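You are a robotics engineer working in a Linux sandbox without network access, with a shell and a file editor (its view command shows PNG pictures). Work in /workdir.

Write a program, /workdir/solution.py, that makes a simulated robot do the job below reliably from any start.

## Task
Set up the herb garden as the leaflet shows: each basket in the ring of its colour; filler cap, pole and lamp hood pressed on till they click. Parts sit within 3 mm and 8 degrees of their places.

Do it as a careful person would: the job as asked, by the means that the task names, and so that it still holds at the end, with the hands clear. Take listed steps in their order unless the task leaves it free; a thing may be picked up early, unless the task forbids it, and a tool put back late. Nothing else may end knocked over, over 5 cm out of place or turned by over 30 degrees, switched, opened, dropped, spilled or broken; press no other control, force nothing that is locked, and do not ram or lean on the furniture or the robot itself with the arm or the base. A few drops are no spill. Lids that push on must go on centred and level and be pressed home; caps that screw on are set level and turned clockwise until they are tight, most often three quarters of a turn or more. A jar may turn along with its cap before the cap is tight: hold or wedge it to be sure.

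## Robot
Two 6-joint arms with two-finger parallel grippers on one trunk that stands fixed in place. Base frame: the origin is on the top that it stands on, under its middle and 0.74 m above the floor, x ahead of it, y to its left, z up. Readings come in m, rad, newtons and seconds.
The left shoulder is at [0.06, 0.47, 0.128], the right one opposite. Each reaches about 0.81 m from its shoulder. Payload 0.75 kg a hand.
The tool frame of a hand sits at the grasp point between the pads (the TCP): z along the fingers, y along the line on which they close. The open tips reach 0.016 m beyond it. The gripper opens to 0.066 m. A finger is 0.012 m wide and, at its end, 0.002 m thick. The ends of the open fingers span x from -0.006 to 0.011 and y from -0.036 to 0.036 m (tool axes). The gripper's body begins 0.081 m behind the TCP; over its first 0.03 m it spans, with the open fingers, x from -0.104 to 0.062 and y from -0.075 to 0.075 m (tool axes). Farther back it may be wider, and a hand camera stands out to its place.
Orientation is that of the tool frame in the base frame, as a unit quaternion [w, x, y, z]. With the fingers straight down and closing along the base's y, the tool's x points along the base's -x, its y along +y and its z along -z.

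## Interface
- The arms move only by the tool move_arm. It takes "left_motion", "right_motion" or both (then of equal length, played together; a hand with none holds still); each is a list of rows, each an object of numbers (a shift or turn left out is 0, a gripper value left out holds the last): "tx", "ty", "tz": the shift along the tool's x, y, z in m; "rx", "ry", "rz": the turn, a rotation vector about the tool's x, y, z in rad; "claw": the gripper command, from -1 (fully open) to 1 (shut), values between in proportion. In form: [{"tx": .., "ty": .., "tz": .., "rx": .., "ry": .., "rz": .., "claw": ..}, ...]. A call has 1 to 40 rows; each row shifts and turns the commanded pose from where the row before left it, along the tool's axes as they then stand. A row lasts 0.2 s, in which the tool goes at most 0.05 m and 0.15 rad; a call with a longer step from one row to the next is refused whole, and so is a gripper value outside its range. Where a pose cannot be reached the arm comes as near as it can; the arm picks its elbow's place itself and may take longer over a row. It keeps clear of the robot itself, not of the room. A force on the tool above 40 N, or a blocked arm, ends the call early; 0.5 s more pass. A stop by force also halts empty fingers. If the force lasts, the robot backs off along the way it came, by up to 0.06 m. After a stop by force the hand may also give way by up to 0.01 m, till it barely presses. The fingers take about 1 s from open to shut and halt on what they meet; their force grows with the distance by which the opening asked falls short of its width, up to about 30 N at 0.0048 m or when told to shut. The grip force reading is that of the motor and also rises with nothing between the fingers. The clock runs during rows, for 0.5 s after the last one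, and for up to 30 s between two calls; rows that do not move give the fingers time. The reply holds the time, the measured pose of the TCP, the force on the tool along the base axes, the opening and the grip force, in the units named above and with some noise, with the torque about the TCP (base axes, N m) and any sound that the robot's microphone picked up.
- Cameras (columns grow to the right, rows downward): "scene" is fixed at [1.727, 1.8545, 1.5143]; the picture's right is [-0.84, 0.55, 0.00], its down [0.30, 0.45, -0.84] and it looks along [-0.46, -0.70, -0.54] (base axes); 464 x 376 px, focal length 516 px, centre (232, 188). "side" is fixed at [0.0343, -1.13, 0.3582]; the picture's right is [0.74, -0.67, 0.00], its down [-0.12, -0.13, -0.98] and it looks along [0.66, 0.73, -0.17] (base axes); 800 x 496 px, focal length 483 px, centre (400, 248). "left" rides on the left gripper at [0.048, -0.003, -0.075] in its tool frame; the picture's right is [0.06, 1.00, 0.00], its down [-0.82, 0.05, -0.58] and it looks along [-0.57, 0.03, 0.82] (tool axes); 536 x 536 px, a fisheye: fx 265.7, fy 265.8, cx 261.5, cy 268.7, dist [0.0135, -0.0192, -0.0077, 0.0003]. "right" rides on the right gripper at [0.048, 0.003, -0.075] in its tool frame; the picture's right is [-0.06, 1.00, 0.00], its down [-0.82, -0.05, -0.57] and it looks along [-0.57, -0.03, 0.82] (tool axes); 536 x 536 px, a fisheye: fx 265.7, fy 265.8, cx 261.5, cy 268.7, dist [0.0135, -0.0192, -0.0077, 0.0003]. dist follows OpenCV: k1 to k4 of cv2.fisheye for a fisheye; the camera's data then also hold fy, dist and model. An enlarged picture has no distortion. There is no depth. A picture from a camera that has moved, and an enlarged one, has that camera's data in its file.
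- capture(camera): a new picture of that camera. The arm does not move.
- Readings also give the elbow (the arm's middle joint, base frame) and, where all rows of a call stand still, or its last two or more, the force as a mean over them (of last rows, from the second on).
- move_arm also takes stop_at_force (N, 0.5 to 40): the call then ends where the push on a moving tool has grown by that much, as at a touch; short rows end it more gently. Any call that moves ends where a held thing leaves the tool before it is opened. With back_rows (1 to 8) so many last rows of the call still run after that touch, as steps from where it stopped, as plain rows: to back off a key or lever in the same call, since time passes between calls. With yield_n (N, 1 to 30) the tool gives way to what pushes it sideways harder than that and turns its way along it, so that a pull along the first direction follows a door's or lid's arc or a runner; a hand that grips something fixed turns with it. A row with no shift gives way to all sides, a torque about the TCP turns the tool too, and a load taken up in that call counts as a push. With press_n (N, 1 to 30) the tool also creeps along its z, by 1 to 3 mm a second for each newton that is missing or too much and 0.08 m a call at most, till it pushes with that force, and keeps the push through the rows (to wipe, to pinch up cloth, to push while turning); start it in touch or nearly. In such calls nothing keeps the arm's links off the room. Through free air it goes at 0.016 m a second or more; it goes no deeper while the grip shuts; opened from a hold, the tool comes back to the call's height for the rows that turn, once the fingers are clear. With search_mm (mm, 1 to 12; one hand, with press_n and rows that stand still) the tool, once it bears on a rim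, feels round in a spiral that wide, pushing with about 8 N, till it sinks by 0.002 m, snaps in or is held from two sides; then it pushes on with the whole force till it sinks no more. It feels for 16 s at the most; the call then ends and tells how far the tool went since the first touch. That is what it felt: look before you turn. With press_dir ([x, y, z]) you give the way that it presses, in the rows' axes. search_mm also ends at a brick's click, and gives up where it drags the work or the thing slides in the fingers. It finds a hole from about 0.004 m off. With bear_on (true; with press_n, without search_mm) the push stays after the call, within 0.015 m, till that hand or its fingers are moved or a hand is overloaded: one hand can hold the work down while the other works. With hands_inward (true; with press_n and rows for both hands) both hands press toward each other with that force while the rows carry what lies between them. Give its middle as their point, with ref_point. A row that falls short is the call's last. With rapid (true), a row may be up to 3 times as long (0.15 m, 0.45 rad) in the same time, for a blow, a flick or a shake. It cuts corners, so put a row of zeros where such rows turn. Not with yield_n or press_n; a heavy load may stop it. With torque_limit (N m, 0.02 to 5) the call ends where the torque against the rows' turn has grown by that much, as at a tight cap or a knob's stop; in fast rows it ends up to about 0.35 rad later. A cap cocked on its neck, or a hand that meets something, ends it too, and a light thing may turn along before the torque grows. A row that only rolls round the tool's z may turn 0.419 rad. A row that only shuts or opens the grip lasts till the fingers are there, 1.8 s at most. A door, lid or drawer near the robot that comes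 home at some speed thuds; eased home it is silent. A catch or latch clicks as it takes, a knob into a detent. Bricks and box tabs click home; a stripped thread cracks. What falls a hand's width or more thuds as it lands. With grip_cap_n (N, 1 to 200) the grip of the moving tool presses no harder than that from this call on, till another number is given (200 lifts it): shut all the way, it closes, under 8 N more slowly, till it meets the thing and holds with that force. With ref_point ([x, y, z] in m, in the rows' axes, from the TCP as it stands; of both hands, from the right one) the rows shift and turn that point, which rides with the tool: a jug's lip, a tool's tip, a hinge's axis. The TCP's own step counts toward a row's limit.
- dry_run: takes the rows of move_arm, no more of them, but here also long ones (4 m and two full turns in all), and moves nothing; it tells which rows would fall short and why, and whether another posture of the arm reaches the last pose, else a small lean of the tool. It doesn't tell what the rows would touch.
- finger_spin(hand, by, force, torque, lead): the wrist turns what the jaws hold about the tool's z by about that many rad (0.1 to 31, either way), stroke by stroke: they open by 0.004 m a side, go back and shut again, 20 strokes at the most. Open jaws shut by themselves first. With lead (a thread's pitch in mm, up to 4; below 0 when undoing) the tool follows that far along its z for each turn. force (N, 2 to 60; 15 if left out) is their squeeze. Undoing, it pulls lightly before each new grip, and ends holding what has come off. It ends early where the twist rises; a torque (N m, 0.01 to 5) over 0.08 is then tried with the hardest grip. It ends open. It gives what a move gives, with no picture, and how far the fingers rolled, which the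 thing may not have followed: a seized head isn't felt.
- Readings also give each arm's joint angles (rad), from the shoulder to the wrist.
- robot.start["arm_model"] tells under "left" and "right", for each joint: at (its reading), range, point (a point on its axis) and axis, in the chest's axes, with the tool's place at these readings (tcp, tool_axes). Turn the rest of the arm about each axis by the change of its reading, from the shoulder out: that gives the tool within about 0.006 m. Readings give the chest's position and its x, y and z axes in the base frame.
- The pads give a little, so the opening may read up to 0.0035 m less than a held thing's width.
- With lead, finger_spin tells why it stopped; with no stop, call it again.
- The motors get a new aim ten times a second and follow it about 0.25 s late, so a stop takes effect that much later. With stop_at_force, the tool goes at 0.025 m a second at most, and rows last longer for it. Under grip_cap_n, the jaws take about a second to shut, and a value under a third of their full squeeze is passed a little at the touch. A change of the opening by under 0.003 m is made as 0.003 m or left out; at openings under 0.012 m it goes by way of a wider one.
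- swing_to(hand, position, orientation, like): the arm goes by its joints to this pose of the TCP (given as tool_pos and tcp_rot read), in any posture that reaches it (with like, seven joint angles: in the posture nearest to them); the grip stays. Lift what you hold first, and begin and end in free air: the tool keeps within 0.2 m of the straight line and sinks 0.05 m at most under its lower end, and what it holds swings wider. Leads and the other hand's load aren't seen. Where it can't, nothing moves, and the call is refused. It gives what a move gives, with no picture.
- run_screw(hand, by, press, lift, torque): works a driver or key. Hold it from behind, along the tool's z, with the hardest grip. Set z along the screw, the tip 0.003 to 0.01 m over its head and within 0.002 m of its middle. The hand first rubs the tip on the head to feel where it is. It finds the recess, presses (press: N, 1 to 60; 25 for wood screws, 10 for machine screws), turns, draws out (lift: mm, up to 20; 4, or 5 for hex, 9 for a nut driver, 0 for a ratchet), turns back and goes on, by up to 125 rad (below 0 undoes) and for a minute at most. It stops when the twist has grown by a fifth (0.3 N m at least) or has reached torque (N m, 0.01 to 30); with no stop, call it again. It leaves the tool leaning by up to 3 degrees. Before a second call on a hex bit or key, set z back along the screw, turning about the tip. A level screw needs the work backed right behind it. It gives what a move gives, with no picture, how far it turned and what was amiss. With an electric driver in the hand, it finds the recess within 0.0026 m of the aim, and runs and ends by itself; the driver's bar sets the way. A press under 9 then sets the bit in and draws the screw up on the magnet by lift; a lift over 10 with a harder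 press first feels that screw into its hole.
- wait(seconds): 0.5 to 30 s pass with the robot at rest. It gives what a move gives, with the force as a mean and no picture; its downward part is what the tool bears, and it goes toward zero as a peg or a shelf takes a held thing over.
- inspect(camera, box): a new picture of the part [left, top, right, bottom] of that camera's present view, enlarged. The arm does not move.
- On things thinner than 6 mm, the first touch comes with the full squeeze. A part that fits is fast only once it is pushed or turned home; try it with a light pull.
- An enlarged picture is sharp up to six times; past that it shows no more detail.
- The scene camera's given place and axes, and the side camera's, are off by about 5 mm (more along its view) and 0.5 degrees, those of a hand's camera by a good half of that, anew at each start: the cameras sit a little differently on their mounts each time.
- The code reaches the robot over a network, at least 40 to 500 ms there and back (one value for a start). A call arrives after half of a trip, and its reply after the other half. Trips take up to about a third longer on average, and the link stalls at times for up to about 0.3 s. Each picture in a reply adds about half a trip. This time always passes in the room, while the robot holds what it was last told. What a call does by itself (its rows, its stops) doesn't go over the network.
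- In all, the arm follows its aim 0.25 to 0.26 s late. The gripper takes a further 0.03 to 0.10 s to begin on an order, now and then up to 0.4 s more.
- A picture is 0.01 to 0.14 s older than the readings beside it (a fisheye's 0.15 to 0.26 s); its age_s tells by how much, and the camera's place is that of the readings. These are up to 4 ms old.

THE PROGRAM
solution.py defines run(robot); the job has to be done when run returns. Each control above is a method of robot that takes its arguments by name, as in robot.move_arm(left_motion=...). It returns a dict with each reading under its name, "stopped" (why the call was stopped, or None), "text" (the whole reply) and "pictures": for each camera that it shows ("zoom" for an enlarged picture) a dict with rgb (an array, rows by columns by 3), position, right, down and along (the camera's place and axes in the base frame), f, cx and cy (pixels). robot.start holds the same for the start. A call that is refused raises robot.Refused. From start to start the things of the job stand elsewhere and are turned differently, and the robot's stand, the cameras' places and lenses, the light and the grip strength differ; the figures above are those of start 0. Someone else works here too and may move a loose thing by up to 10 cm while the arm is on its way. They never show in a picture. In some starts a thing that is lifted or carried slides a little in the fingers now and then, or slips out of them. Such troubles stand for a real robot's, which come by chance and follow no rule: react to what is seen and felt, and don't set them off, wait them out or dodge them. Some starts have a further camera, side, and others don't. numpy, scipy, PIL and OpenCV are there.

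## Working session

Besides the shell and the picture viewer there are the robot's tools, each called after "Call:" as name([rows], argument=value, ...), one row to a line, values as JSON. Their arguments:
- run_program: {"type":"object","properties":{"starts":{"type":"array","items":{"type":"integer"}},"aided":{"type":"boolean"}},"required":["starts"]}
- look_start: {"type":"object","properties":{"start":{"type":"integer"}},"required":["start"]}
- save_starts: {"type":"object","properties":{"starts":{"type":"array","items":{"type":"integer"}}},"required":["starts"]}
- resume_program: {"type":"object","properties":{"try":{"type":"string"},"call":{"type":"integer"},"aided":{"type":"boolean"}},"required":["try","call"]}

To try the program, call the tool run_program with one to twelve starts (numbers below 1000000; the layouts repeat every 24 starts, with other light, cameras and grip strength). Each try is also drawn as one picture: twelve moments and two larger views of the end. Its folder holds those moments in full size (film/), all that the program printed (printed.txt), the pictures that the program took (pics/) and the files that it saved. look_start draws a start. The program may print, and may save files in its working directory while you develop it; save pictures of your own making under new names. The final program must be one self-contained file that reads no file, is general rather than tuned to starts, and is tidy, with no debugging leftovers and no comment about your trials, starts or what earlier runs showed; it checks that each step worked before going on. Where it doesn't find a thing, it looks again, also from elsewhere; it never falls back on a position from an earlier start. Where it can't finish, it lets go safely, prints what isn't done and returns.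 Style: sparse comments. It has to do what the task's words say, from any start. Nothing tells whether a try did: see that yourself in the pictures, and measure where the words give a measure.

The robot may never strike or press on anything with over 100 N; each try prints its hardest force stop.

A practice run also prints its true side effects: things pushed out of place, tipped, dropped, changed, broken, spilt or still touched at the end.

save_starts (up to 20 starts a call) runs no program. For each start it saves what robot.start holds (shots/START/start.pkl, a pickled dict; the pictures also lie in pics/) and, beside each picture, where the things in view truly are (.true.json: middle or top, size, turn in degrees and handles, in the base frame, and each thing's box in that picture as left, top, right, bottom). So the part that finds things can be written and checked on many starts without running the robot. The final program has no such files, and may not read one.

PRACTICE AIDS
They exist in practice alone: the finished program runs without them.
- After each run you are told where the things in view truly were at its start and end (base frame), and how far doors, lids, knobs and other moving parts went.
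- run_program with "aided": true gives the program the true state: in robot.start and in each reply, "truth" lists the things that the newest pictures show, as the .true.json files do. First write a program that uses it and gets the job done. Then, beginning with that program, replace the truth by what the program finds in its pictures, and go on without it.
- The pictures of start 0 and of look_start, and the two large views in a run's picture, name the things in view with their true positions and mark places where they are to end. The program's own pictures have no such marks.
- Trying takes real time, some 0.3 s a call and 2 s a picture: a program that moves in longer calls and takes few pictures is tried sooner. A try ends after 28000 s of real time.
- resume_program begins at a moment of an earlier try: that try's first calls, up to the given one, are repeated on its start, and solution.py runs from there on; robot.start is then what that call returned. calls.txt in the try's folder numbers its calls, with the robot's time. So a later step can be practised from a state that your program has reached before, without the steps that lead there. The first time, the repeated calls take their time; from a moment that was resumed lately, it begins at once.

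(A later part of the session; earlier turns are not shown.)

```bash
cd /workdir && cat src/p5_scene.py
```

```text
# ---------------------------------------------------------------- what stands where

LEAFLET = [hull(block(0.02, -0.12, 0.3, 0, 0.28 - 0.06 * k) + (0.12 + 0.0375 * k) * EX) for k in range(5)]
PARKED = {"right": (0.36, -0.48, 0.24, 0, 5), "left": (0.36, 0.46, 0.26, 0, 5)}


def posture(x, y, z, heading, tilt):
    return shift(x, y, z) @ pointing(*np.radians([heading, tilt]))


class Thing:
    """A part; it rides with its base, which is an arm, another thing or None."""

    def __init__(self, name, shape, local, base=None):
        self.name, self.shape, self.local, self.base = name, shape, local, base
        self.mark, self.lost = None, False

    @property
    def pose(self):
        return self.local if self.base is None else self.base.pose @ self.local

    @property
    def steady(self):
        """The pose, levelled if the part stands upright; a toppled round part has its y axis level."""
        T = self.pose
        if lean_of(T) < min(0.1, 0.004 / max(self.shape.size, self.shape.height / 2)):
            middle = shift(0, 0, self.shape.height / 2)
            return levelled(T @ middle) @ inv(middle)
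        return T if self.shape.turns else T @ turn(2, np.arctan2(T[2, 1], T[2, 0]))

    @property
    def centre(self):
        return apply(self.pose, self.shape.core)

    def put(self, pose, base):
        self.base, self.local = base, pose if base is None else inv(base.pose) @ pose

    def move(self, pose):
        """Takes along whatever the thing is built on."""
        if isinstance(self.base, Thing):
            self.base.move(pose @ inv(self.local))
        else:
            self.put(pose, self.base)


class Scene:
    """Keeps track of the things by sight, and takes the arms past them."""

    def __init__(self, robot):
        self.survey = Survey({side: mount_of(robot.start, side) for side in SIDE})
        self.arms = {side: Arm(robot, side, self.survey) for side in SIDE}
        self.things = []

    def fit(self, shot, shape, pose, cov, itself=None):
        camera = self.survey.camera(shot)
        guess = inv(camera) @ pose
        shot.blockers = []
        for thing in self.things:
            M = inv(thing.pose) @ camera
            way = apply(M, np.linspace(0, 1, 12)[:, None] * guess[:3, 3])
            near = norm(way[:, :2], axis=1).min() < shape.size + thing.shape.size + shape.height
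            if near and thing is not itself and not thing.lost:
                shot.blockers += [(M, extent) for extent in thing.shape.hulls]
        fit = settle(shot, shape, guess, cov)
        fit.pose = camera @ fit.T
        fit.good = fit.support > 0.6 and fit.share > 0.12
        fit.painted = shape.coloured(fit.colours).mean() > 0.5
        if itself: dbg("  fit", itself.name, fit.support, fit.share, (untwist(inv(pose) @ fit.pose) * 1e3).round(1)); keep(shot, fit, itself)  #D
        return fit

    def vacant(self, point):
        return not any((FACETS @ apply(inv(thing.pose), point) < extent + 0.002).all()
                       for thing in self.things if not thing.lost for extent in thing.shape.hulls)

    def agree(self, shots, shape, pose, cov):
        """Fits a part to one shot after the other; gives how well they agree on it, and its pose."""
        supports = []
        for shot in shots:
            fit = self.fit(shot, shape, pose, cov)
            painted = fit.share > 0.4 and fit.painted
            if not supports and not (fit.good and painted):
                return 0.0, pose
            if fit.share > 0.4:
                supports.append(fit.support * (1 if painted else 0.7))
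            if fit.good:
                pose, cov = fit.pose, 0.1 * cov + 4 * fit.cov
        if not supports or not self.vacant(apply(pose, shape.core)):
            return 0.0, pose
        return np.mean(sorted(supports)[-3:]) - 0.1 * (len(supports) < 2), pose

    def discover(self, shots, shape, centre, half, stance, lean=0.01):
        """The places at which the shots agree on such a part, as scores and poses, best first."""
        found = []
        for shot in shots:
            for T in search(shot, self.survey.camera(shot), shape, centre, half, stance):
                if not any(score > 0.7 and shape.apart(T, other) < 0.008 for score, other in found):
                    order = [shot] + [other for other in shots if other is not shot]
                    found.append(self.agree(order, shape, T, shape.doubt(T, 0.003, 0.003, lean)))
        best = []
        for score, T in sorted(found, key=lambda f: -f[0]):
            core = apply(T, shape.core)
            sunk = core[2] < apply(stance, shape.core)[2] - 0.007
            alone = all(norm(core - apply(other, shape.core)) > 1.5 * shape.size for _, other in best)
            if score > 0.66 and alone and not sunk:
                dbg("  found", score, T[:3, 3], np.degrees(yaw_of(T)), lean_of(T))  #D
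                best.append((score, T))
        return best

    def landmark(self, shot, name, shape, centre, half):
        """Finds a large part with a camera that may not be calibrated yet."""
        poses = search(shot, self.survey.camera(shot), shape, centre, half, shape.stances[0])[:4]
        fits = [self.fit(shot, shape, T, spread(0.008, 0.008, 0.015, 0.06, 0.06, 0.08)) for T in poses]
        fit = max(fits, key=lambda f: f.support * min(f.share, 0.7), default=None)
        dbg("  landmark", name, [(round(float(f.support), 2), round(f.share, 2)) for f in fits])  #D
        if fit and fit.support > 0.68 and fit.share > 0.55:
            thing = Thing(name, shape, levelled(fit.pose, shape.stances[0][2, 3]))
            thing.mark = self.survey.add_mark(thing.pose)
            self.survey.add(shot, thing.mark, fit)
            return thing

    def learn(self, shot, thing):
        """Calibrates by a thing that has kept its place since it got its mark."""
        T, cov = self.survey.expect(shot, thing.mark)
        fit = self.fit(shot, thing.shape, self.survey.camera(shot) @ T, cov, thing)
        off = untwist(inv(T) @ fit.T)
        dbg("  learn", off @ inv(cov + fit.cov) @ off)  #D
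        if fit.support > 0.65 and fit.share > 0.3 and off @ inv(cov + fit.cov) @ off < 80:
            self.survey.add(shot, thing.mark, fit)
        thing.move(self.survey.mark(thing.mark))

    def learn_fingers(self, shot):
        shot = shot.bare()
        T, cov = self.survey.expect(shot, None)
        poses = T @ shift(grid(*[np.linspace(-0.006, 0.006, 13)] * 3))
        e = finger_edges(shot.gap)
        fit = Fit(shot, lambda eye: e, T, cov, (6, 4, 3, 2), poses[scan(shot, lambda eye: e, poses, 0.001).argmax()])
        dbg("  fingers", fit.support)  #D
        if fit.support > 0.7:
            self.survey.add(shot, None, fit)

    def balance(self, arm, shots, tank):
        """Evens out a camera's colour cast and brightness by the white of the tank."""
        fits = [self.fit(shot, TANK, tank.pose, TANK.doubt(tank.pose, 0.003), tank) for shot in shots]
        colours = [fit.colours for fit in fits if fit.good]
        if colours:
            arm.gain = np.clip(TANK_PAINT / np.median(np.concatenate(colours), 0), 0.75, 1.4)
            dbg("  gain", arm.gain)  #D
            for shot in shots:
                shot.rgb *= arm.gain

    def room(self, arm, poses, gap, touch=(), laden=False):
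        """For each tool pose the least distance from the arm to anything; the fingers may touch what is listed."""
        q = arm.joints(poses)
        fingers = finger_balls(gap)
        balls = np.concatenate([fingers, BODY])
        if laden:
            balls = np.concatenate([balls, np.pad(apply(arm.load.local, arm.load.shape.cloud), ((0, 0), (0, 1)))])
        wrist, elbow = apply(poses, [-HAND * EZ]), elbow_of(arm.side, q)[:, None]
        along = np.linspace(0, 1, 7)[:, None]
        P = np.concatenate([apply(poses, balls[:, :3]), wrist + along * (elbow - wrist),
                            elbow + along * (SHOULDER[arm.side] - elbow)], 1)
        radius = np.broadcast_to(np.r_[balls[:, 3], np.full(14, 0.045)], P.shape[:2])
        room = P[..., 2] - radius - TRAY
        room[:, :len(fingers)] += 0.012 * bool(touch)
        others = [(thing.pose, thing.shape.hulls, thing in touch) for thing in self.things
                  if thing is not arm.load and not thing.lost]
        for pose, hulls, spared in others + [(np.eye(4), LEAFLET, False)]:
            bounds = np.max(hulls, 0)
            low, high = -bounds[[8, 12, -1]], bounds[[0, 4, -2]]
            near = P[..., 2] - radius < pose[2, 3] + norm(np.maximum(high, -low) * pose[2, :3], 1) + 0.03
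            near[:, :len(fingers)] &= not spared
            L = apply(inv(pose), P[near])
            close = np.maximum(low - L, L - high).max(1) < radius[near] + 0.03
            near[near] = close
            if close.any():
                along_facets = L[close] @ FACETS.T
                distance = np.min([(along_facets - extent).max(1) for extent in hulls], 0)
                room[near] = np.minimum(room[near], distance - radius[near])
        return np.minimum(room.min(1), 0.03)

    def comfort(self, arm, poses, gap, touch, rise):
        """Rates tool poses that are to be reached from above; well under zero they are of no use."""
        q, reach = arm.joints(poses), norm(wrist_of(arm.side, raised(poses, 0.5 * rise)), axis=1)
        tilt = PI - lean_of(poses)
        score = np.full(len(poses), -1.0)
        fine = (reach < REACH) & (tilt < 0.98) & within_limits(q)
        fine &= within_limits(arm.joints(raised(poses, rise)), 0.01)
        if fine.any():
            room = np.min([self.room(arm, raised(poses[fine], f * rise), gap, touch) for f in (0, 0.3, 1)], 0)
            stretch, roll, slant = np.maximum(reach - 0.565, 0), np.abs(q[:, 5]), np.abs(poses[:, 2, 1])
            awkward = 12 * stretch + 0.2 * tilt + 0.05 * roll + 4 * slant
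            score[fine] = np.minimum(room, 0.012) * np.exp(-np.sign(room) * awkward[fine])
        return score

    def vantages(self, arm, point, distance, swings=(0,), tilts=(15,)):
        """Free tool poses from which the hand's camera sees the point; swings turn them off the arm's own heading."""
        aim = self.survey.mount(arm.side)[:3, 3] + distance * unit(np.array([-0.22, 0, 1]))
        heading = np.arctan2(*(point - SHOULDER[arm.side])[1::-1])
        found = []
        for swing in swings:
            wished = [raised(shift(point) @ pointing(heading + swing, np.radians(tilt)) @ shift(-aim), rise)
                      for rise in (0, 0.03, 0.06, 0.1) for tilt in tilts]
            poses = np.array([within_reach(arm.side, T) for T in wished])
            fine = within_limits(arm.joints(poses)) & (self.room(arm, poses, OPEN) > 0.02)
            cost = norm((poses - wished)[:, :3, 3], axis=1) + 0.04 * np.arange(len(poses)) / len(tilts)
            if fine.any():
                found.append(poses[np.argmin(np.where(fine, cost, 9))])
        return found

    def travel(self, arm, goal, gap=None):
        """Takes the tool to a pose, over whatever is in the way."""
        arm.sync()
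        start, width = arm.pose, max(arm.gap, gap or 0)
        best = None
        for rises in sorted(itertools.product((0, 0.04, 0.09, 0.15), repeat=2), key=sum):
            stops = [raised(T, rise) for T, rise in zip((start, goal), rises) if rise] + [goal]
            stops = np.array([arm.q] + [arm.joints(within_reach(arm.side, T)) for T in stops])
            q = np.concatenate([np.linspace(a, b, int(np.abs(b - a).max() / 0.05) + 3)
                                for a, b in zip(stops, stops[1:])])
            poses = self.survey.tool(arm.side, q)
            room = self.room(arm, poses, width, laden=arm.load is not None)
            gone = np.r_[0, np.cumsum(norm(np.diff(poses[:, :3, 3], axis=0), axis=1))]
            wanted = np.minimum(0.025, np.minimum(room[0] + 0.4 * gone, room[-1] + 0.4 * (gone[-1] - gone)))
            lack = (wanted - room).max() + 3 * max(0, (np.minimum(wanted, 0.004) - room).max())
            if best is None or lack < best[0] - 0.002:
                best = lack, stops, rises
            if lack < 0.003:
                break
        dbg("  travel", goal[:3, 3], best[0], best[2])  #D
        for k, stop in enumerate(best[1][1:]):
            arm.sweep(stop, gap=gap if k == len(best[1]) - 2 else None)

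    def view(self, arm, pose):
        self.travel(arm, pose, OPEN)
        return arm.look()

    def park(self, arm):
        if norm((arm.pose - posture(*PARKED[arm.side]))[:3, 3]) > 0.04:
            self.travel(arm, posture(*PARKED[arm.side]), OPEN)

    def other(self, arm):
        return self.arms["left" if arm.side == "right" else "right"]

    def make_way(self, arm):
        if not self.other(arm).load:
            self.park(self.other(arm))
```

```bash
cd /workdir && cat src/p3_models.py
```

```text
# ---------------------------------------------------------------- the parts

TRAY = 0.004
HUES = {"green": (-0.6, 1, -0.4), "yellow": (0.5, 0.5, -1), "red": (1, -0.5, -0.5),
        "purple": (0.45, -1, 0.55), "blue": (-1, 0, 1)}
PAINTS = {"green": (67, 139, 71), "yellow": (206, 167, 49), "red": (168, 63, 51),
          "purple": (126, 80, 143), "blue": (57, 106, 165)}
TANK_PAINT = np.array([208, 200, 189])
RINGS = {"green": (-0.09, -0.0283, 0), "yellow": (0, -0.0283, 0), "red": (0.09, -0.0283, 0),
         "purple": (-0.045, 0.0298, 0), "blue": (0.045, 0.0298, 0)}
FILLER = np.array([0.11, 0.034, 0])
SOCKET = np.array([0, 0.077, 0.075])
PINCH = np.array([0.003, 0, 0.008])
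TIP = np.array([0.003, 0, 0.016])
TILTS = [*range(0, 55, 5), 65, 80, 90, 105, 125, 135, -15, -30, -40, -50, -65, -90, -125, -135]


def pinches(point, width, headings, tilts):
    """Tool poses that pinch a point of a part, each with the width between the fingers."""
    return [(shift(point) @ pointing(*np.radians([heading, tilt])) @ shift(-PINCH), width)
            for tilt in tilts for heading in headings]


class Shape:
    """A kind of part.

    contours: convex solids whose outline shows, each with its tint and number of samples
    details, underside: further edges, from above and from below; brinks: edges that show only where they hide a drop
    shade: the height under which edges are of no use
    turns: the symmetry, 0 if round; rest: its height when it stands loose
    falls: the axis and the angle by which it may lie toppled
    """

    def __init__(self, contours, grips, squeeze, paint=None, details=(), underside=(), brinks=(), bulk=None,
                 shade=-1.0, turns=0, rest=TRAY, falls=(), milky=False):
        self.contours, self.details, self.underside, self.brinks = contours, details, underside, brinks
        self.grips, self.widths = (np.array(a) for a in zip(*grips))
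        self.squeeze, self.paint, self.shade, self.turns, self.milky = squeeze, paint, shade, turns, milky
        self.spins = turn(2, np.linspace(0, 2 * PI, turns or 24, endpoint=False))
        self.solids = bulk or [solid for solid, _, _ in contours]
        self.hulls = [hull(solid) for solid in self.solids]
        corners = np.concatenate(self.solids)
        self.size, self.height = norm(corners[:, :2], axis=1).max(), corners[:, 2].max()
        self.core = (self.solids[0].min(0) + self.solids[0].max(0)) / 2
        self.cloud = np.concatenate([cloud(solid) for solid in self.solids])
        self.stances = [shift(0, 0, rest)]
        for axis, angle in falls:
            T = turn(axis, np.radians(angle)) @ shift(0, 0, -self.height / 2)
            self.stances.append(raised(T, TRAY / 2 - apply(T, corners)[:, 2].min()))

    def edges(self, eye):
        near = [e[((eye - e[:, 0]) * e[:, 2]).sum(1) < 0] for e in self.brinks]
        e = np.concatenate([*outline(self.contours, eye), *near, *(self.details if eye[2] > 0 else self.underside)])
        return e[(e[:, 0, 2] > self.shade) | (eye[2] < 0)]

    def rough(self, eye):
        if not self.contours:
            e = self.edges(eye)
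            return e[::len(e) // 56]
        e = np.concatenate(outline(self.contours, eye, 80 / sum(n for _, _, n in self.contours)))
        if self.milky:
            e[:, 3] = BRIGHT
        return e[(e[:, 0, 2] > self.shade) | (eye[2] < 0)]

    def twisted(self, M):
        return abs(wrap(self.turns * yaw_of(M))) / max(self.turns, 1)

    def apart(self, A, B):
        """How far the part moves from pose A to pose B, apart from its symmetry."""
        M = inv(A) @ B
        return max(norm(M[:3, 3]), norm(apply(M, self.height * EZ) - self.height * EZ), self.twisted(M) * self.size)

    def doubt(self, pose, across, up=0.0015, lean=0.01):
        """The covariance of a part that rests about at this pose."""
        size = self.size if upright(pose) else max(self.size, self.height / 2)
        yaw = min(0.25, across / size) if self.turns or not upright(pose) else 1e-4
        return carried(spread(across, across, up, lean, lean, yaw), shift(-apply(pose, self.height / 2 * EZ)) @ pose)

    def coloured(self, rgb):
        if self.paint is None:
            return np.ones(rgb.shape[:-1], bool)
        seen, usual = (rgb + 1).sum(-1), sum(self.paint)
        cast, hue = (rgb + 1) / seen[..., None] - BRIGHT, np.array(self.paint) / usual - BRIGHT
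        vivid = np.clip(cast @ hue / (hue @ hue), 0.7, 1.7)
        alike = norm(cast - vivid[..., None] * hue, axis=-1) < 0.03 + 7 / usual + 0.1 * norm(hue)
        return alike & (0.25 * usual < seen) & (seen < 2.2 * usual)


def cloud(solid):
    """Points that fill a solid well enough to check its way."""
    low, high = solid.min(0), solid.max(0)
    points = grid(*[np.linspace(a, b, int((b - a) / 0.025) + 2) for a, b in zip(low, high)])
    inner, corners = points[(points @ FACETS.T < hull(solid) + 0.002).all(1)], solid[(solid @ FACETS.T).argmax(0)]
    return np.unique(np.concatenate([inner, corners]).round(3), axis=0)


def tank_shape():
    socket = block(0.0165, 0.0645, 0.0895, 0, 0.075)
    walls = [block(0.135, y - 0.002, y + 0.002, 0, 0.075) for y in (-0.0605, 0.0605)]
    ends = [block(0.002, -0.0625, 0.0625, 0, 0.075) + x * EX for x in (-0.133, 0.133)]
    grips = pinches((0, 0.079, 0.066), 0.033, (90, 270), (0, 15))
    for x, y in grid([-0.1, -0.05, 0.05, 0.1], [-0.061, 0.061]).tolist() + [(0, -0.061)]:
        grips += pinches((x, y, 0.062), 0.003, (0, 180), (0, 15))
    for x in (-0.1335, 0.1335):
        grips += pinches((x, 0, 0.062), 0.003, (90, 270), (0, 15))
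    return Shape([(block(0.135, -0.0625, 0.0625, 0, 0.075, 0.007), WHITE, 175), (socket, WHITE, 45)], grips, 40,
                 details=[frame(SOCKET, 0.0125, 0.0085, -BRIGHT, 4)],
                 brinks=[frame(0.075 * EZ, 0.1318, 0.0593, BRIGHT, 20, -1)],
                 bulk=walls + ends + [socket, block(0.0265, -0.0205, 0.0205, 0, 0.012)], shade=0.025, turns=1, rest=0)


def deck_shape():
    details = [circle(FILLER, 0.0097, ANY, 12)]
    for colour, at in RINGS.items():
        details += [circle(at, 0.0291, HUES[colour], 36), circle(at, 0.0153, HUES[colour], 18, -1)]
    return Shape([], pinches((0, 0.02, 0.0115), 0.006, (90, 270), range(-20, 53, 4)), 40, details=details,
                 bulk=[block(0.135, -0.0625, 0.0625, -0.004, 0), block(0.003, 0.012, 0.048, 0, 0.016)],
                 turns=1, rest=TRAY + 0.012)


def hood_shape():
    slits = [line((s * 0.035, y + t * 0.001, 0.014), (s * 0.085, y + t * 0.001, 0.014), t * EY, -BRIGHT, 3, 0.15)
             for s in (-1, 1) for y in -0.07 + 0.008 * np.arange(-2, 3) for t in (-1, 1)]
    contours = [(block(0.1095, -0.1065, -0.0335, 0, 0.014, 0.004, 0.003), WHITE, 126),
                (block(0.0145, -0.0115, 0.0115, 0, 0.03), WHITE, 28),
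                (block(0.006, -0.095, -0.0115, 0.002, 0.028), WHITE, 46)]
    return Shape(contours, pinches((0, -0.055, 0.0245), 0.012, [270], range(-20, 45, 5)), 40,
                 details=slits, shade=0.005, turns=1)


def pole_shape():
    tenon = np.concatenate([block(0.008, -0.005, 0.005, 0.137, 0.159), block(0.006, -0.003, 0.003, 0.159, 0.162)])
    grips = pinches((0, 0, 0.127), 0.022, [90], TILTS) + pinches((0, 0, 0.127), 0.014, [0], TILTS)
    creases = [line((x, y, 0.03), (x, y, 0.137), (-x, -y, 0), ANY, 24)
               for x, y in grid([-0.011, 0.011], [-0.007, 0.007])]
    return Shape([(block(0.011, -0.007, 0.007, 0, 0.137), ANY, 70), (tenon, -BRIGHT, 70)], grips, 40,
                 brinks=[frame(0.137 * EZ, 0.011, 0.007, ANY, 10, -1), *creases], shade=0.026, turns=2,
                 falls=[(0, 90), (1, 90)])


def pump_shape():
    contours = [(block(0.022, -0.016, 0.016, 0, 0.03, 0.0025, 0.0025), -BRIGHT, 82),
                (lathe((0.004, 0.03), (0.004, 0.042), n=12), -BRIGHT, 18)]
    grips = pinches((0, 0, 0.0245), 0.032, [0], TILTS) + pinches((0, 0, 0.0245), 0.044, [90], TILTS)
    return Shape(contours, grips, 25, (51, 48, 44), turns=2, falls=[(0, 90), (1, 90)])


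def socket_shape():
    details = [frame(ZERO, 0.0125, 0.0085, -BRIGHT, 8), frame(ZERO, 0.0165, 0.0125, BRIGHT, 8)]
    return Shape([], pinches(ZERO, 0.033, [90], [0]), 0, details=details,
                 bulk=[block(0.0165, -0.0125, 0.0125, -0.075, 0)], turns=2)


def round_shape(profiles, tint, height, width, squeeze, paint, falls, **more):
    """A turned part that is pinched at this height, where it has this width."""
    sizes = [norm(np.ptp(lathe(*profile), axis=0)) for profile in profiles]
    contours = [(lathe(*profile), tint, 100 * size / sum(sizes)) for profile, size in zip(profiles, sizes)]
    return Shape(contours, pinches((0, 0, height), width, [0], TILTS), squeeze, paint,
                 falls=[(1, angle) for angle in falls], **more)


TANK, DECK, HOOD = tank_shape(), deck_shape(), hood_shape()
POLE, PUMP, MOUTH = pole_shape(), pump_shape(), socket_shape()
BASKETS = {colour: round_shape([[(0.02, 0.034), (0.02, 0.044)], [(0.0104, 0), (0.015, 0.034)]], HUES[colour],
                               0.043, 0.039, 12, PAINTS[colour], (74, 180), shade=0.014,
                               details=[circle((0, 0, 0.044), 0.014, HUES[colour], 48, -1)]) for colour in HUES}
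CONE = round_shape([[(0.007, 0), (0.0105, 0.034), (0.0105, 0.05)]], -BRIGHT,
                   0.044, 0.021, 6, (67, 51, 38), (86, 180), shade=0.014)
DOME = round_shape([[(0.0232, 0), (0.0232, 0.0245), (0.0147, 0.034)]], ANY,
                   0.017, 0.046, 9, (142, 141, 127), (180, 90), milky=True)
CAP = round_shape([[(0.014, 0.008), (0.014, 0.02), (0.012, 0.022)], [(0.009, 0), (0.009, 0.008)]], WHITE,
                  0.018, 0.028, 20, (218, 210, 196), (180, 90, 58), shade=0.007,
                  underside=[circle(ZERO, 0.009, ANY, 36)])
UPTURNED = shift(0, 0, 0.0245) @ turn(1, PI)  # from above, a dome turned over like this has the same outline


def finger_edges(gap):
    e = []
    for s in (-1, 1):
        y = s * gap / 2
        e += [line((-0.0015, y, 0.0154), (-0.0124, y, -0.05), (-1, -s, 0), -BRIGHT, 24, 0.03),
              line((-0.0015, y, 0.0154), (0.0083, y, 0.0154), (0, -s, 1), -BRIGHT, 10, 0.15),
              line((0.0083, y + s * 0.0018, 0.0154), (0.0174, y + s * 0.0105, -0.02), (1, s, 0), -BRIGHT, 20, 0.05)]
    return np.concatenate(e)


def finger_solids(gap):
    blade = [(-0.0015, 0, 0.0154), (0.0083, 0, 0.0154), (0.0083, 0.002, 0.0154), (-0.0015, 0.002, 0.0154),
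             (-0.014, 0, -0.06), (-0.014, 0.02, -0.06), (0.025, 0, -0.05), (0.025, 0.019, -0.05)]
    knuckle = [(x, y, z) for x, z in ((0.023, -0.04), (0.031, -0.048), (0.031, -0.06), (-0.005, -0.075))
               for y in (0, 0.024)]
    return [(np.array(p) + [0, gap / 2, 0]) * [1, s, 1] for s in (-1, 1) for p in (blade, knuckle)]


def finger_balls(gap):
    """Balls (x, y, z, radius) that cover the fingers."""
    up, across, out, side = grid(np.linspace(0, 1, 9) ** 1.3, np.linspace(0, 1, 4), [0, 1], [-1, 1]).T
    x = (1 - across) * (-0.004 - 0.012 * up) + across * (0.009 + 0.021 * up)
    return np.c_[x, side * (gap / 2 + out * (0.003 + 0.02 * up)), 0.016 - 0.074 * up, 0.002 * up]


BODY = np.concatenate([
    grid([-0.01, 0.01], np.linspace(-0.063, 0.063, 8), [-0.088], [0.018]),
    grid([-0.015, 0.015], np.linspace(-0.045, 0.045, 5), [-0.068], [0.016]),
    grid([0.035, 0.053], [-0.008, 0.008], [-0.084, -0.105], [0.016]),
    grid([-0.04, -0.067, -0.094], [-0.016, 0.016], [-0.11, -0.13], [0.022]),
    grid([0], [0], [-0.125, -0.16, -0.2], [0.045])])
```

```bash
cd /workdir && cat src/p4_arm.py; cat src/p1_geom.py
```

```text
# ---------------------------------------------------------------- moving an arm

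OPEN, HOVER, REACH = 0.066, 0.045, 0.592
FRICTION = np.array([4.7, 11.5, 10.0, 4.0, 3.3, 6.0]) / 1000


def sag(q):
    upper, fore, hand = levers(q)
    outer = fore + 0.4 * hand
    return np.array([0, 0.047 * upper + 0.035 * outer, 0.031 * outer, 0, 0.035 * hand, 0])


def within_limits(q, margin=0.08):
    return ((q > LOWEST + margin) & (q < HIGHEST - margin)).all(-1)


def within_reach(side, T):
    w = wrist_of(side, T)
    span = np.sqrt(max(REACH ** 2 - w[2] ** 2, 0.01))
    return shift(*(w[:2] * min(0, span / norm(w[:2]) - 1)), 0) @ T


def opening(width):
    return min(OPEN, max(width + 0.015, 0.024))


def eased(n):
    return (1 - np.cos(PI * np.arange(1, n + 1) / n)) / 2


def row_of(step):
    return dict(zip(("tx", "ty", "tz", "rx", "ry", "rz"), map(float, step)))


class Setback(Exception):
    """Something did not work out, and is worth another try."""


class Stuck(Exception):
    """The job cannot be finished."""


class Arm:
    """Moves the true tool pose. The command leads each soft joint by its sag and its friction."""

    def __init__(self, robot, side, survey):
        self.robot, self.side, self.survey = robot, side, survey
        self.aim = None
        self.bias, self.way, self.friction = np.zeros(6), np.zeros(6), FRICTION
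        self.clicks = 0
        self.load = self.hold = self.home = self.taken = None
        self.width, self.gain = 0.0, np.ones(3)
        self.hear(robot.start)

    def hear(self, reply):
        q = np.array(reply[self.side + "_joint angles"])[[0, 1, 3, 4, 5, 6]]
        P = forward(self.side, q + np.vstack([np.zeros(6), 1e-6 * np.eye(6)]))[:, :3, 3]
        J = (P[1:] - P[0]).T / 1e-6
        self.q = q + J.T @ np.linalg.solve(J @ J.T + 0.04 * np.eye(3), reply[self.side + "_tool_pos"] - P[0])
        self.gap = reply[self.side + "_finger_gap"]
        self.clicks += any(sound in reply["text"].lower() for sound in ("click", "snap"))
        self.stopped, self.short = reply.get("stopped"), "out of reach" in reply["text"]

    @property
    def pose(self):
        return self.survey.tool(self.side, self.q)

    @property
    def holding(self):
        return self.gap > max(0.4 * self.width, self.width - 0.0035)

    def joints(self, T):
        return np.clip(self.survey.joints(self.side, T), LOWEST, HIGHEST)

    def send(self, rows, **options):
        self.hear(self.robot.move_arm(**{self.side + "_motion": rows}, **options))
        if self.stopped or self.short:
            self.aim = None

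    def check(self):
        if self.load and not self.holding:
            self.aim = None
            raise Setback(f"the {self.load.name} has slipped")

    def sync(self):
        """Gives an absolute command, so that the rows start from a known pose."""
        q = self.q - sag(self.q) - self.bias
        T = forward(self.side, q)
        x, y, z, w = Rotation.from_matrix(T[:3, :3]).as_quat().tolist()
        try:
            self.hear(self.robot.swing_to(hand=self.side, position=T[:3, 3].tolist(), orientation=[w, x, y, z],
                                          like=np.insert(q, 2, 0).tolist()))
        except self.robot.Refused:
            if self.aim is not None:
                return
        self.aim, self.way = T, np.zeros(6)

    def follow(self, path, gap=None, free=True, **options):
        """Leads the joints through a list of readings, a row for each."""
        if self.aim is None:
            self.sync()
        start, q, aim, command = self.q, self.q, self.aim, backward(self.side, self.aim)
        rows = []
        for goal in path:
            moves = np.abs(goal - q) > 0.0007
            self.way = np.where(moves, np.sign(goal - q), self.way)
            q = np.where(moves, goal, q)
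            command = np.where(moves, q - sag(q) - self.bias + self.friction * self.way, command)
            end = forward(self.side, command)
            step = untwist(inv(aim) @ end)
            for left in range(int(max(norm(step[:3]) / 0.049, norm(step[3:]) / 0.148)) + 1, 0, -1):
                step = untwist(inv(aim) @ end) / left
                rows.append(row_of(step))
                aim = aim @ twist(step)
        if gap is not None:
            rows[0]["claw"] = float(1 - 2 * gap / OPEN)
        self.aim = aim
        for i in range(0, len(rows), 40):
            self.check()
            self.send(rows[i:i + 40], **options)
            if self.stopped:
                raise Setback(f"the {self.side} arm was stopped: {self.stopped}")
        if free and np.abs(self.q - q).max() > 0.04:
            dbg("ASTRAY", self.q - q)  #D
            self.aim = None
        elif free:
            miss = (np.abs(q - start) > 0.002) * np.clip(self.q - q, -0.01, 0.01)
            self.bias += 0.15 * miss
            self.friction = np.clip(self.friction - 0.15 * miss * self.way, 0.2 * FRICTION, 2 * FRICTION)

    def glide(self, T, speed=0.12, **options):
        """A straight line."""
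        start = self.pose
        d = untwist(inv(start) @ T)
        n = int(max(norm(d[:3]) / speed, norm(d[3:]) / 0.4) / 0.2) + 2
        self.follow(self.joints(start @ twist(eased(n)[:, None] * d)), **options)

    def sweep(self, goal, **options):
        """Joint by joint to these readings, through free air."""
        path = forward(self.side, np.linspace(self.q, goal, 9))
        d = untwist(inv(path[:-1]) @ path[1:])
        n = int(max(norm(d[:, :3], axis=1).sum() / 0.03, norm(d[:, 3:], axis=1).sum() / 0.095)) + 2
        self.follow(self.q + eased(n)[:, None] * (goal - self.q), **options)

    def trim(self, T, point, tolerance=0.0005):
        """Brings a point of the tool over its place at T. The last bit is left to the wrist, which sticks least."""
        def miss(poses):
            return np.c_[(T - poses)[:, :2] @ np.r_[point, 1], 0.03 * wrap(yaw_of(T @ inv(poses)))]

        for attempt in range(9):
            q = self.q + np.vstack([np.zeros(6), 1e-4 * np.eye(6)[3:]])
            m, high = miss(self.survey.tool(self.side, q)), (self.pose - T)[2, 3]
            dbg("   trim", m[0] * 1e3, high * 1e3)  #D
            if attempt < 3 and (norm(m[0, :2]) > max(0.004, tolerance) or high < -0.004):
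                self.glide(raised(T, max(0.0, high - 0.002)))
            elif norm(m[0]) < tolerance + 0.0003 * max(0, attempt - 2):
                return
            else:
                step = np.linalg.solve((m[0] - m[1:]).T / 1e-4, m[0])
                self.follow([self.q + np.r_[0, 0, 0, np.clip(step, -0.04, 0.04)]] * 2)
        raise Setback(f"the {self.side} hand does not get to its place")

    def sink(self, depth):
        self.glide(raised(self.pose, -depth), 0.04, free=False)

    def rise(self, height=HOVER):
        self.glide(within_reach(self.side, raised(self.pose, height)), 0.08)

    def grip(self, gap, **options):
        self.send([{"claw": float(1 - 2 * gap / OPEN)}], **options)

    def push(self, force):
        """Presses straight down with this force, and eases off again."""
        self.send([{"tz": 0.0}] * 15, press_n=force, press_dir=(-self.pose[2, :3]).tolist())
        dbg("  pushed", force, self.pose[:3, 3], self.robot.last[self.side + "_contact_force"])  #D
        self.aim = None

    def rest(self, seconds=0.5):
        self.hear(self.robot.wait(seconds=seconds))

    def look(self):
        self.rest()
        self.check()
        shot = Shot(self.robot.capture(camera=self.side)["pictures"][self.side])
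        shot.side, shot.q, shot.gap = self.side, self.q, self.gap
        shot.rgb *= self.gain
        return shot.behind([apply(inv(self.survey.mount(self.side)), solid) for solid in finger_solids(self.gap)])


def mount_of(start, side):
    w, x, y, z = start[side + "_tcp_rot"]
    tool = shift(start[side + "_tool_pos"])
    tool[:3, :3] = Rotation.from_quat([x, y, z, w]).as_matrix()
    return inv(tool) @ Shot(start["pictures"][side]).read
"""Sets up the herb garden: pump, deck, baskets, cones, domes, filler cap, pole, hood.

The hand cameras do all the finding. Parts are located by fitting their outlines,
and the same fits calibrate both arms. Poses are 4x4 matrices, in metres.
"""
import contextlib
import copy
import itertools

import cv2
import numpy as np
from scipy.spatial.transform import Rotation

PI = np.pi
EX, EY, EZ = np.eye(3)
inv, norm = np.linalg.inv, np.linalg.norm


# ---------------------------------------------------------------- poses

def turn(axis, angle):
    angle = np.asarray(angle, float)
    i, j = (axis + 1) % 3, (axis + 2) % 3
    T = np.zeros(angle.shape + (4, 4)) + np.eye(4)
    T[..., i, i] = T[..., j, j] = np.cos(angle)
    T[..., j, i] = np.sin(angle)
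    T[..., i, j] = -np.sin(angle)
    return T


def shift(*p):
    p = np.asarray(p if len(p) == 3 else p[0], float)
    T = np.zeros(p.shape[:-1] + (4, 4)) + np.eye(4)
    T[..., :3, 3] = p
    return T


def flat(x, y, z, yaw=0.0):
    return shift(x, y, z) @ turn(2, yaw)


def twist(v):
    v = np.asarray(v, float)
    T = shift(v[..., :3])
    T[..., :3, :3] = Rotation.from_rotvec(v[..., 3:].reshape(-1, 3).copy()).as_matrix().reshape(T.shape[:-2] + (3, 3))
    return T


def untwist(T):
    w = Rotation.from_matrix(T[..., :3, :3].reshape(-1, 3, 3)).as_rotvec()
    return np.concatenate([T[..., :3, 3], w.reshape(T.shape[:-2] + (3,))], -1)


def blend(A, B, f):
    return A @ twist(f * untwist(inv(A) @ B))


def apply(T, P):
    origin = T[..., None, :3, 3] if T.ndim > 2 else T[:3, 3]
    return np.asarray(P, float) @ np.swapaxes(T[..., :3, :3], -1, -2) + origin


def unit(v):
    return v / (norm(v, axis=-1, keepdims=True) + 1e-12)


def wrap(a):
    return (a + PI) % (2 * PI) - PI


def yaw_of(T):
    return np.arctan2(T[..., 1, 0] - T[..., 0, 1], T[..., 0, 0] + T[..., 1, 1])


def lean_of(T):
    return np.arccos(np.clip(T[..., 2, 2], -1, 1))


def levelled(T, z=None):
    return flat(T[0, 3], T[1, 3], T[2, 3] if z is None else z, yaw_of(T))


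def upright(T):
    return lean_of(T) < 0.1


def raised(T, dz):
    return shift(np.multiply.outer(dz, EZ)) @ T


def grid(*axes):
    return np.stack(np.meshgrid(*axes, indexing="ij"), -1).reshape(-1, len(axes))


def pointing(heading, tilt=0.0):
    """Fingers down, their tips swung out by tilt toward the heading."""
    return turn(2, heading) @ turn(1, PI - tilt)


# ---------------------------------------------------------------- arm geometry

UPPER, FORE, HAND, CRANK = 0.3059, 0.3, 0.1998, 0.196
SIDE = {"left": -1, "right": 1}
SHOULDER = {"left": np.array([0.06, 0.47, 0.128]), "right": np.array([0.06, -0.47, 0.128])}
LOWEST = np.array([-3.0, -1.75, 0.30, -2.9, 0.15, -2.95])
HIGHEST = np.array([3.0, 1.19, 3.0, 2.9, 2.15, 2.95])


def forward(side, q):
    s = SIDE[side]
    a, b, c, d, e, f = np.moveaxis(q, -1, 0)
    return (shift(SHOULDER[side]) @ turn(2, s * a) @ turn(1, b + CRANK) @ shift(0, 0, UPPER) @ turn(1, c - CRANK)
            @ shift(0, 0, FORE) @ turn(2, s * d) @ turn(1, e) @ turn(2, s * f) @ shift(0, 0, HAND))


def wrist_of(side, T):
    return T[..., :3, 3] - HAND * T[..., :3, 2] - SHOULDER[side]


def backward(side, T):
    """Joint angles for a tool pose; out of reach, the arm is stretched toward it."""
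    s = SIDE[side]
    x, y, z = np.moveaxis(wrist_of(side, T), -1, 0)
    d = np.clip(np.sqrt(x * x + y * y + z * z), 0.1, UPPER + FORE - 1e-6)
    heading, slope = np.arctan2(y, x), np.arctan2(np.hypot(x, y), z)
    b = slope - np.arccos((UPPER ** 2 + d * d - FORE ** 2) / (2 * UPPER * d)) - CRANK
    c = slope + np.arccos((FORE ** 2 + d * d - UPPER ** 2) / (2 * FORE * d)) - b
    M = inv(turn(2, heading) @ turn(1, b + c)) @ T
    return np.stack([s * heading, b, c, s * np.arctan2(M[..., 1, 2], M[..., 0, 2]),
                     np.arccos(np.clip(M[..., 2, 2], -1, 1)), s * np.arctan2(M[..., 2, 1], -M[..., 2, 0])], -1)


def elbow_of(side, q):
    upper = turn(2, SIDE[side] * q[..., 0]) @ turn(1, q[..., 1] + CRANK)
    return SHOULDER[side] + UPPER * upper[..., :3, 2]


def levers(q):
    """Horizontal spans of the upper arm, the forearm and the hand."""
    b, c, d, e = (q[..., i] for i in (1, 2, 3, 4))
    hand = np.sin(b + c) * np.cos(e) + np.cos(b + c) * np.sin(e) * np.cos(d)
    return UPPER * np.sin(b + CRANK), FORE * np.sin(b + c), HAND * hand
```

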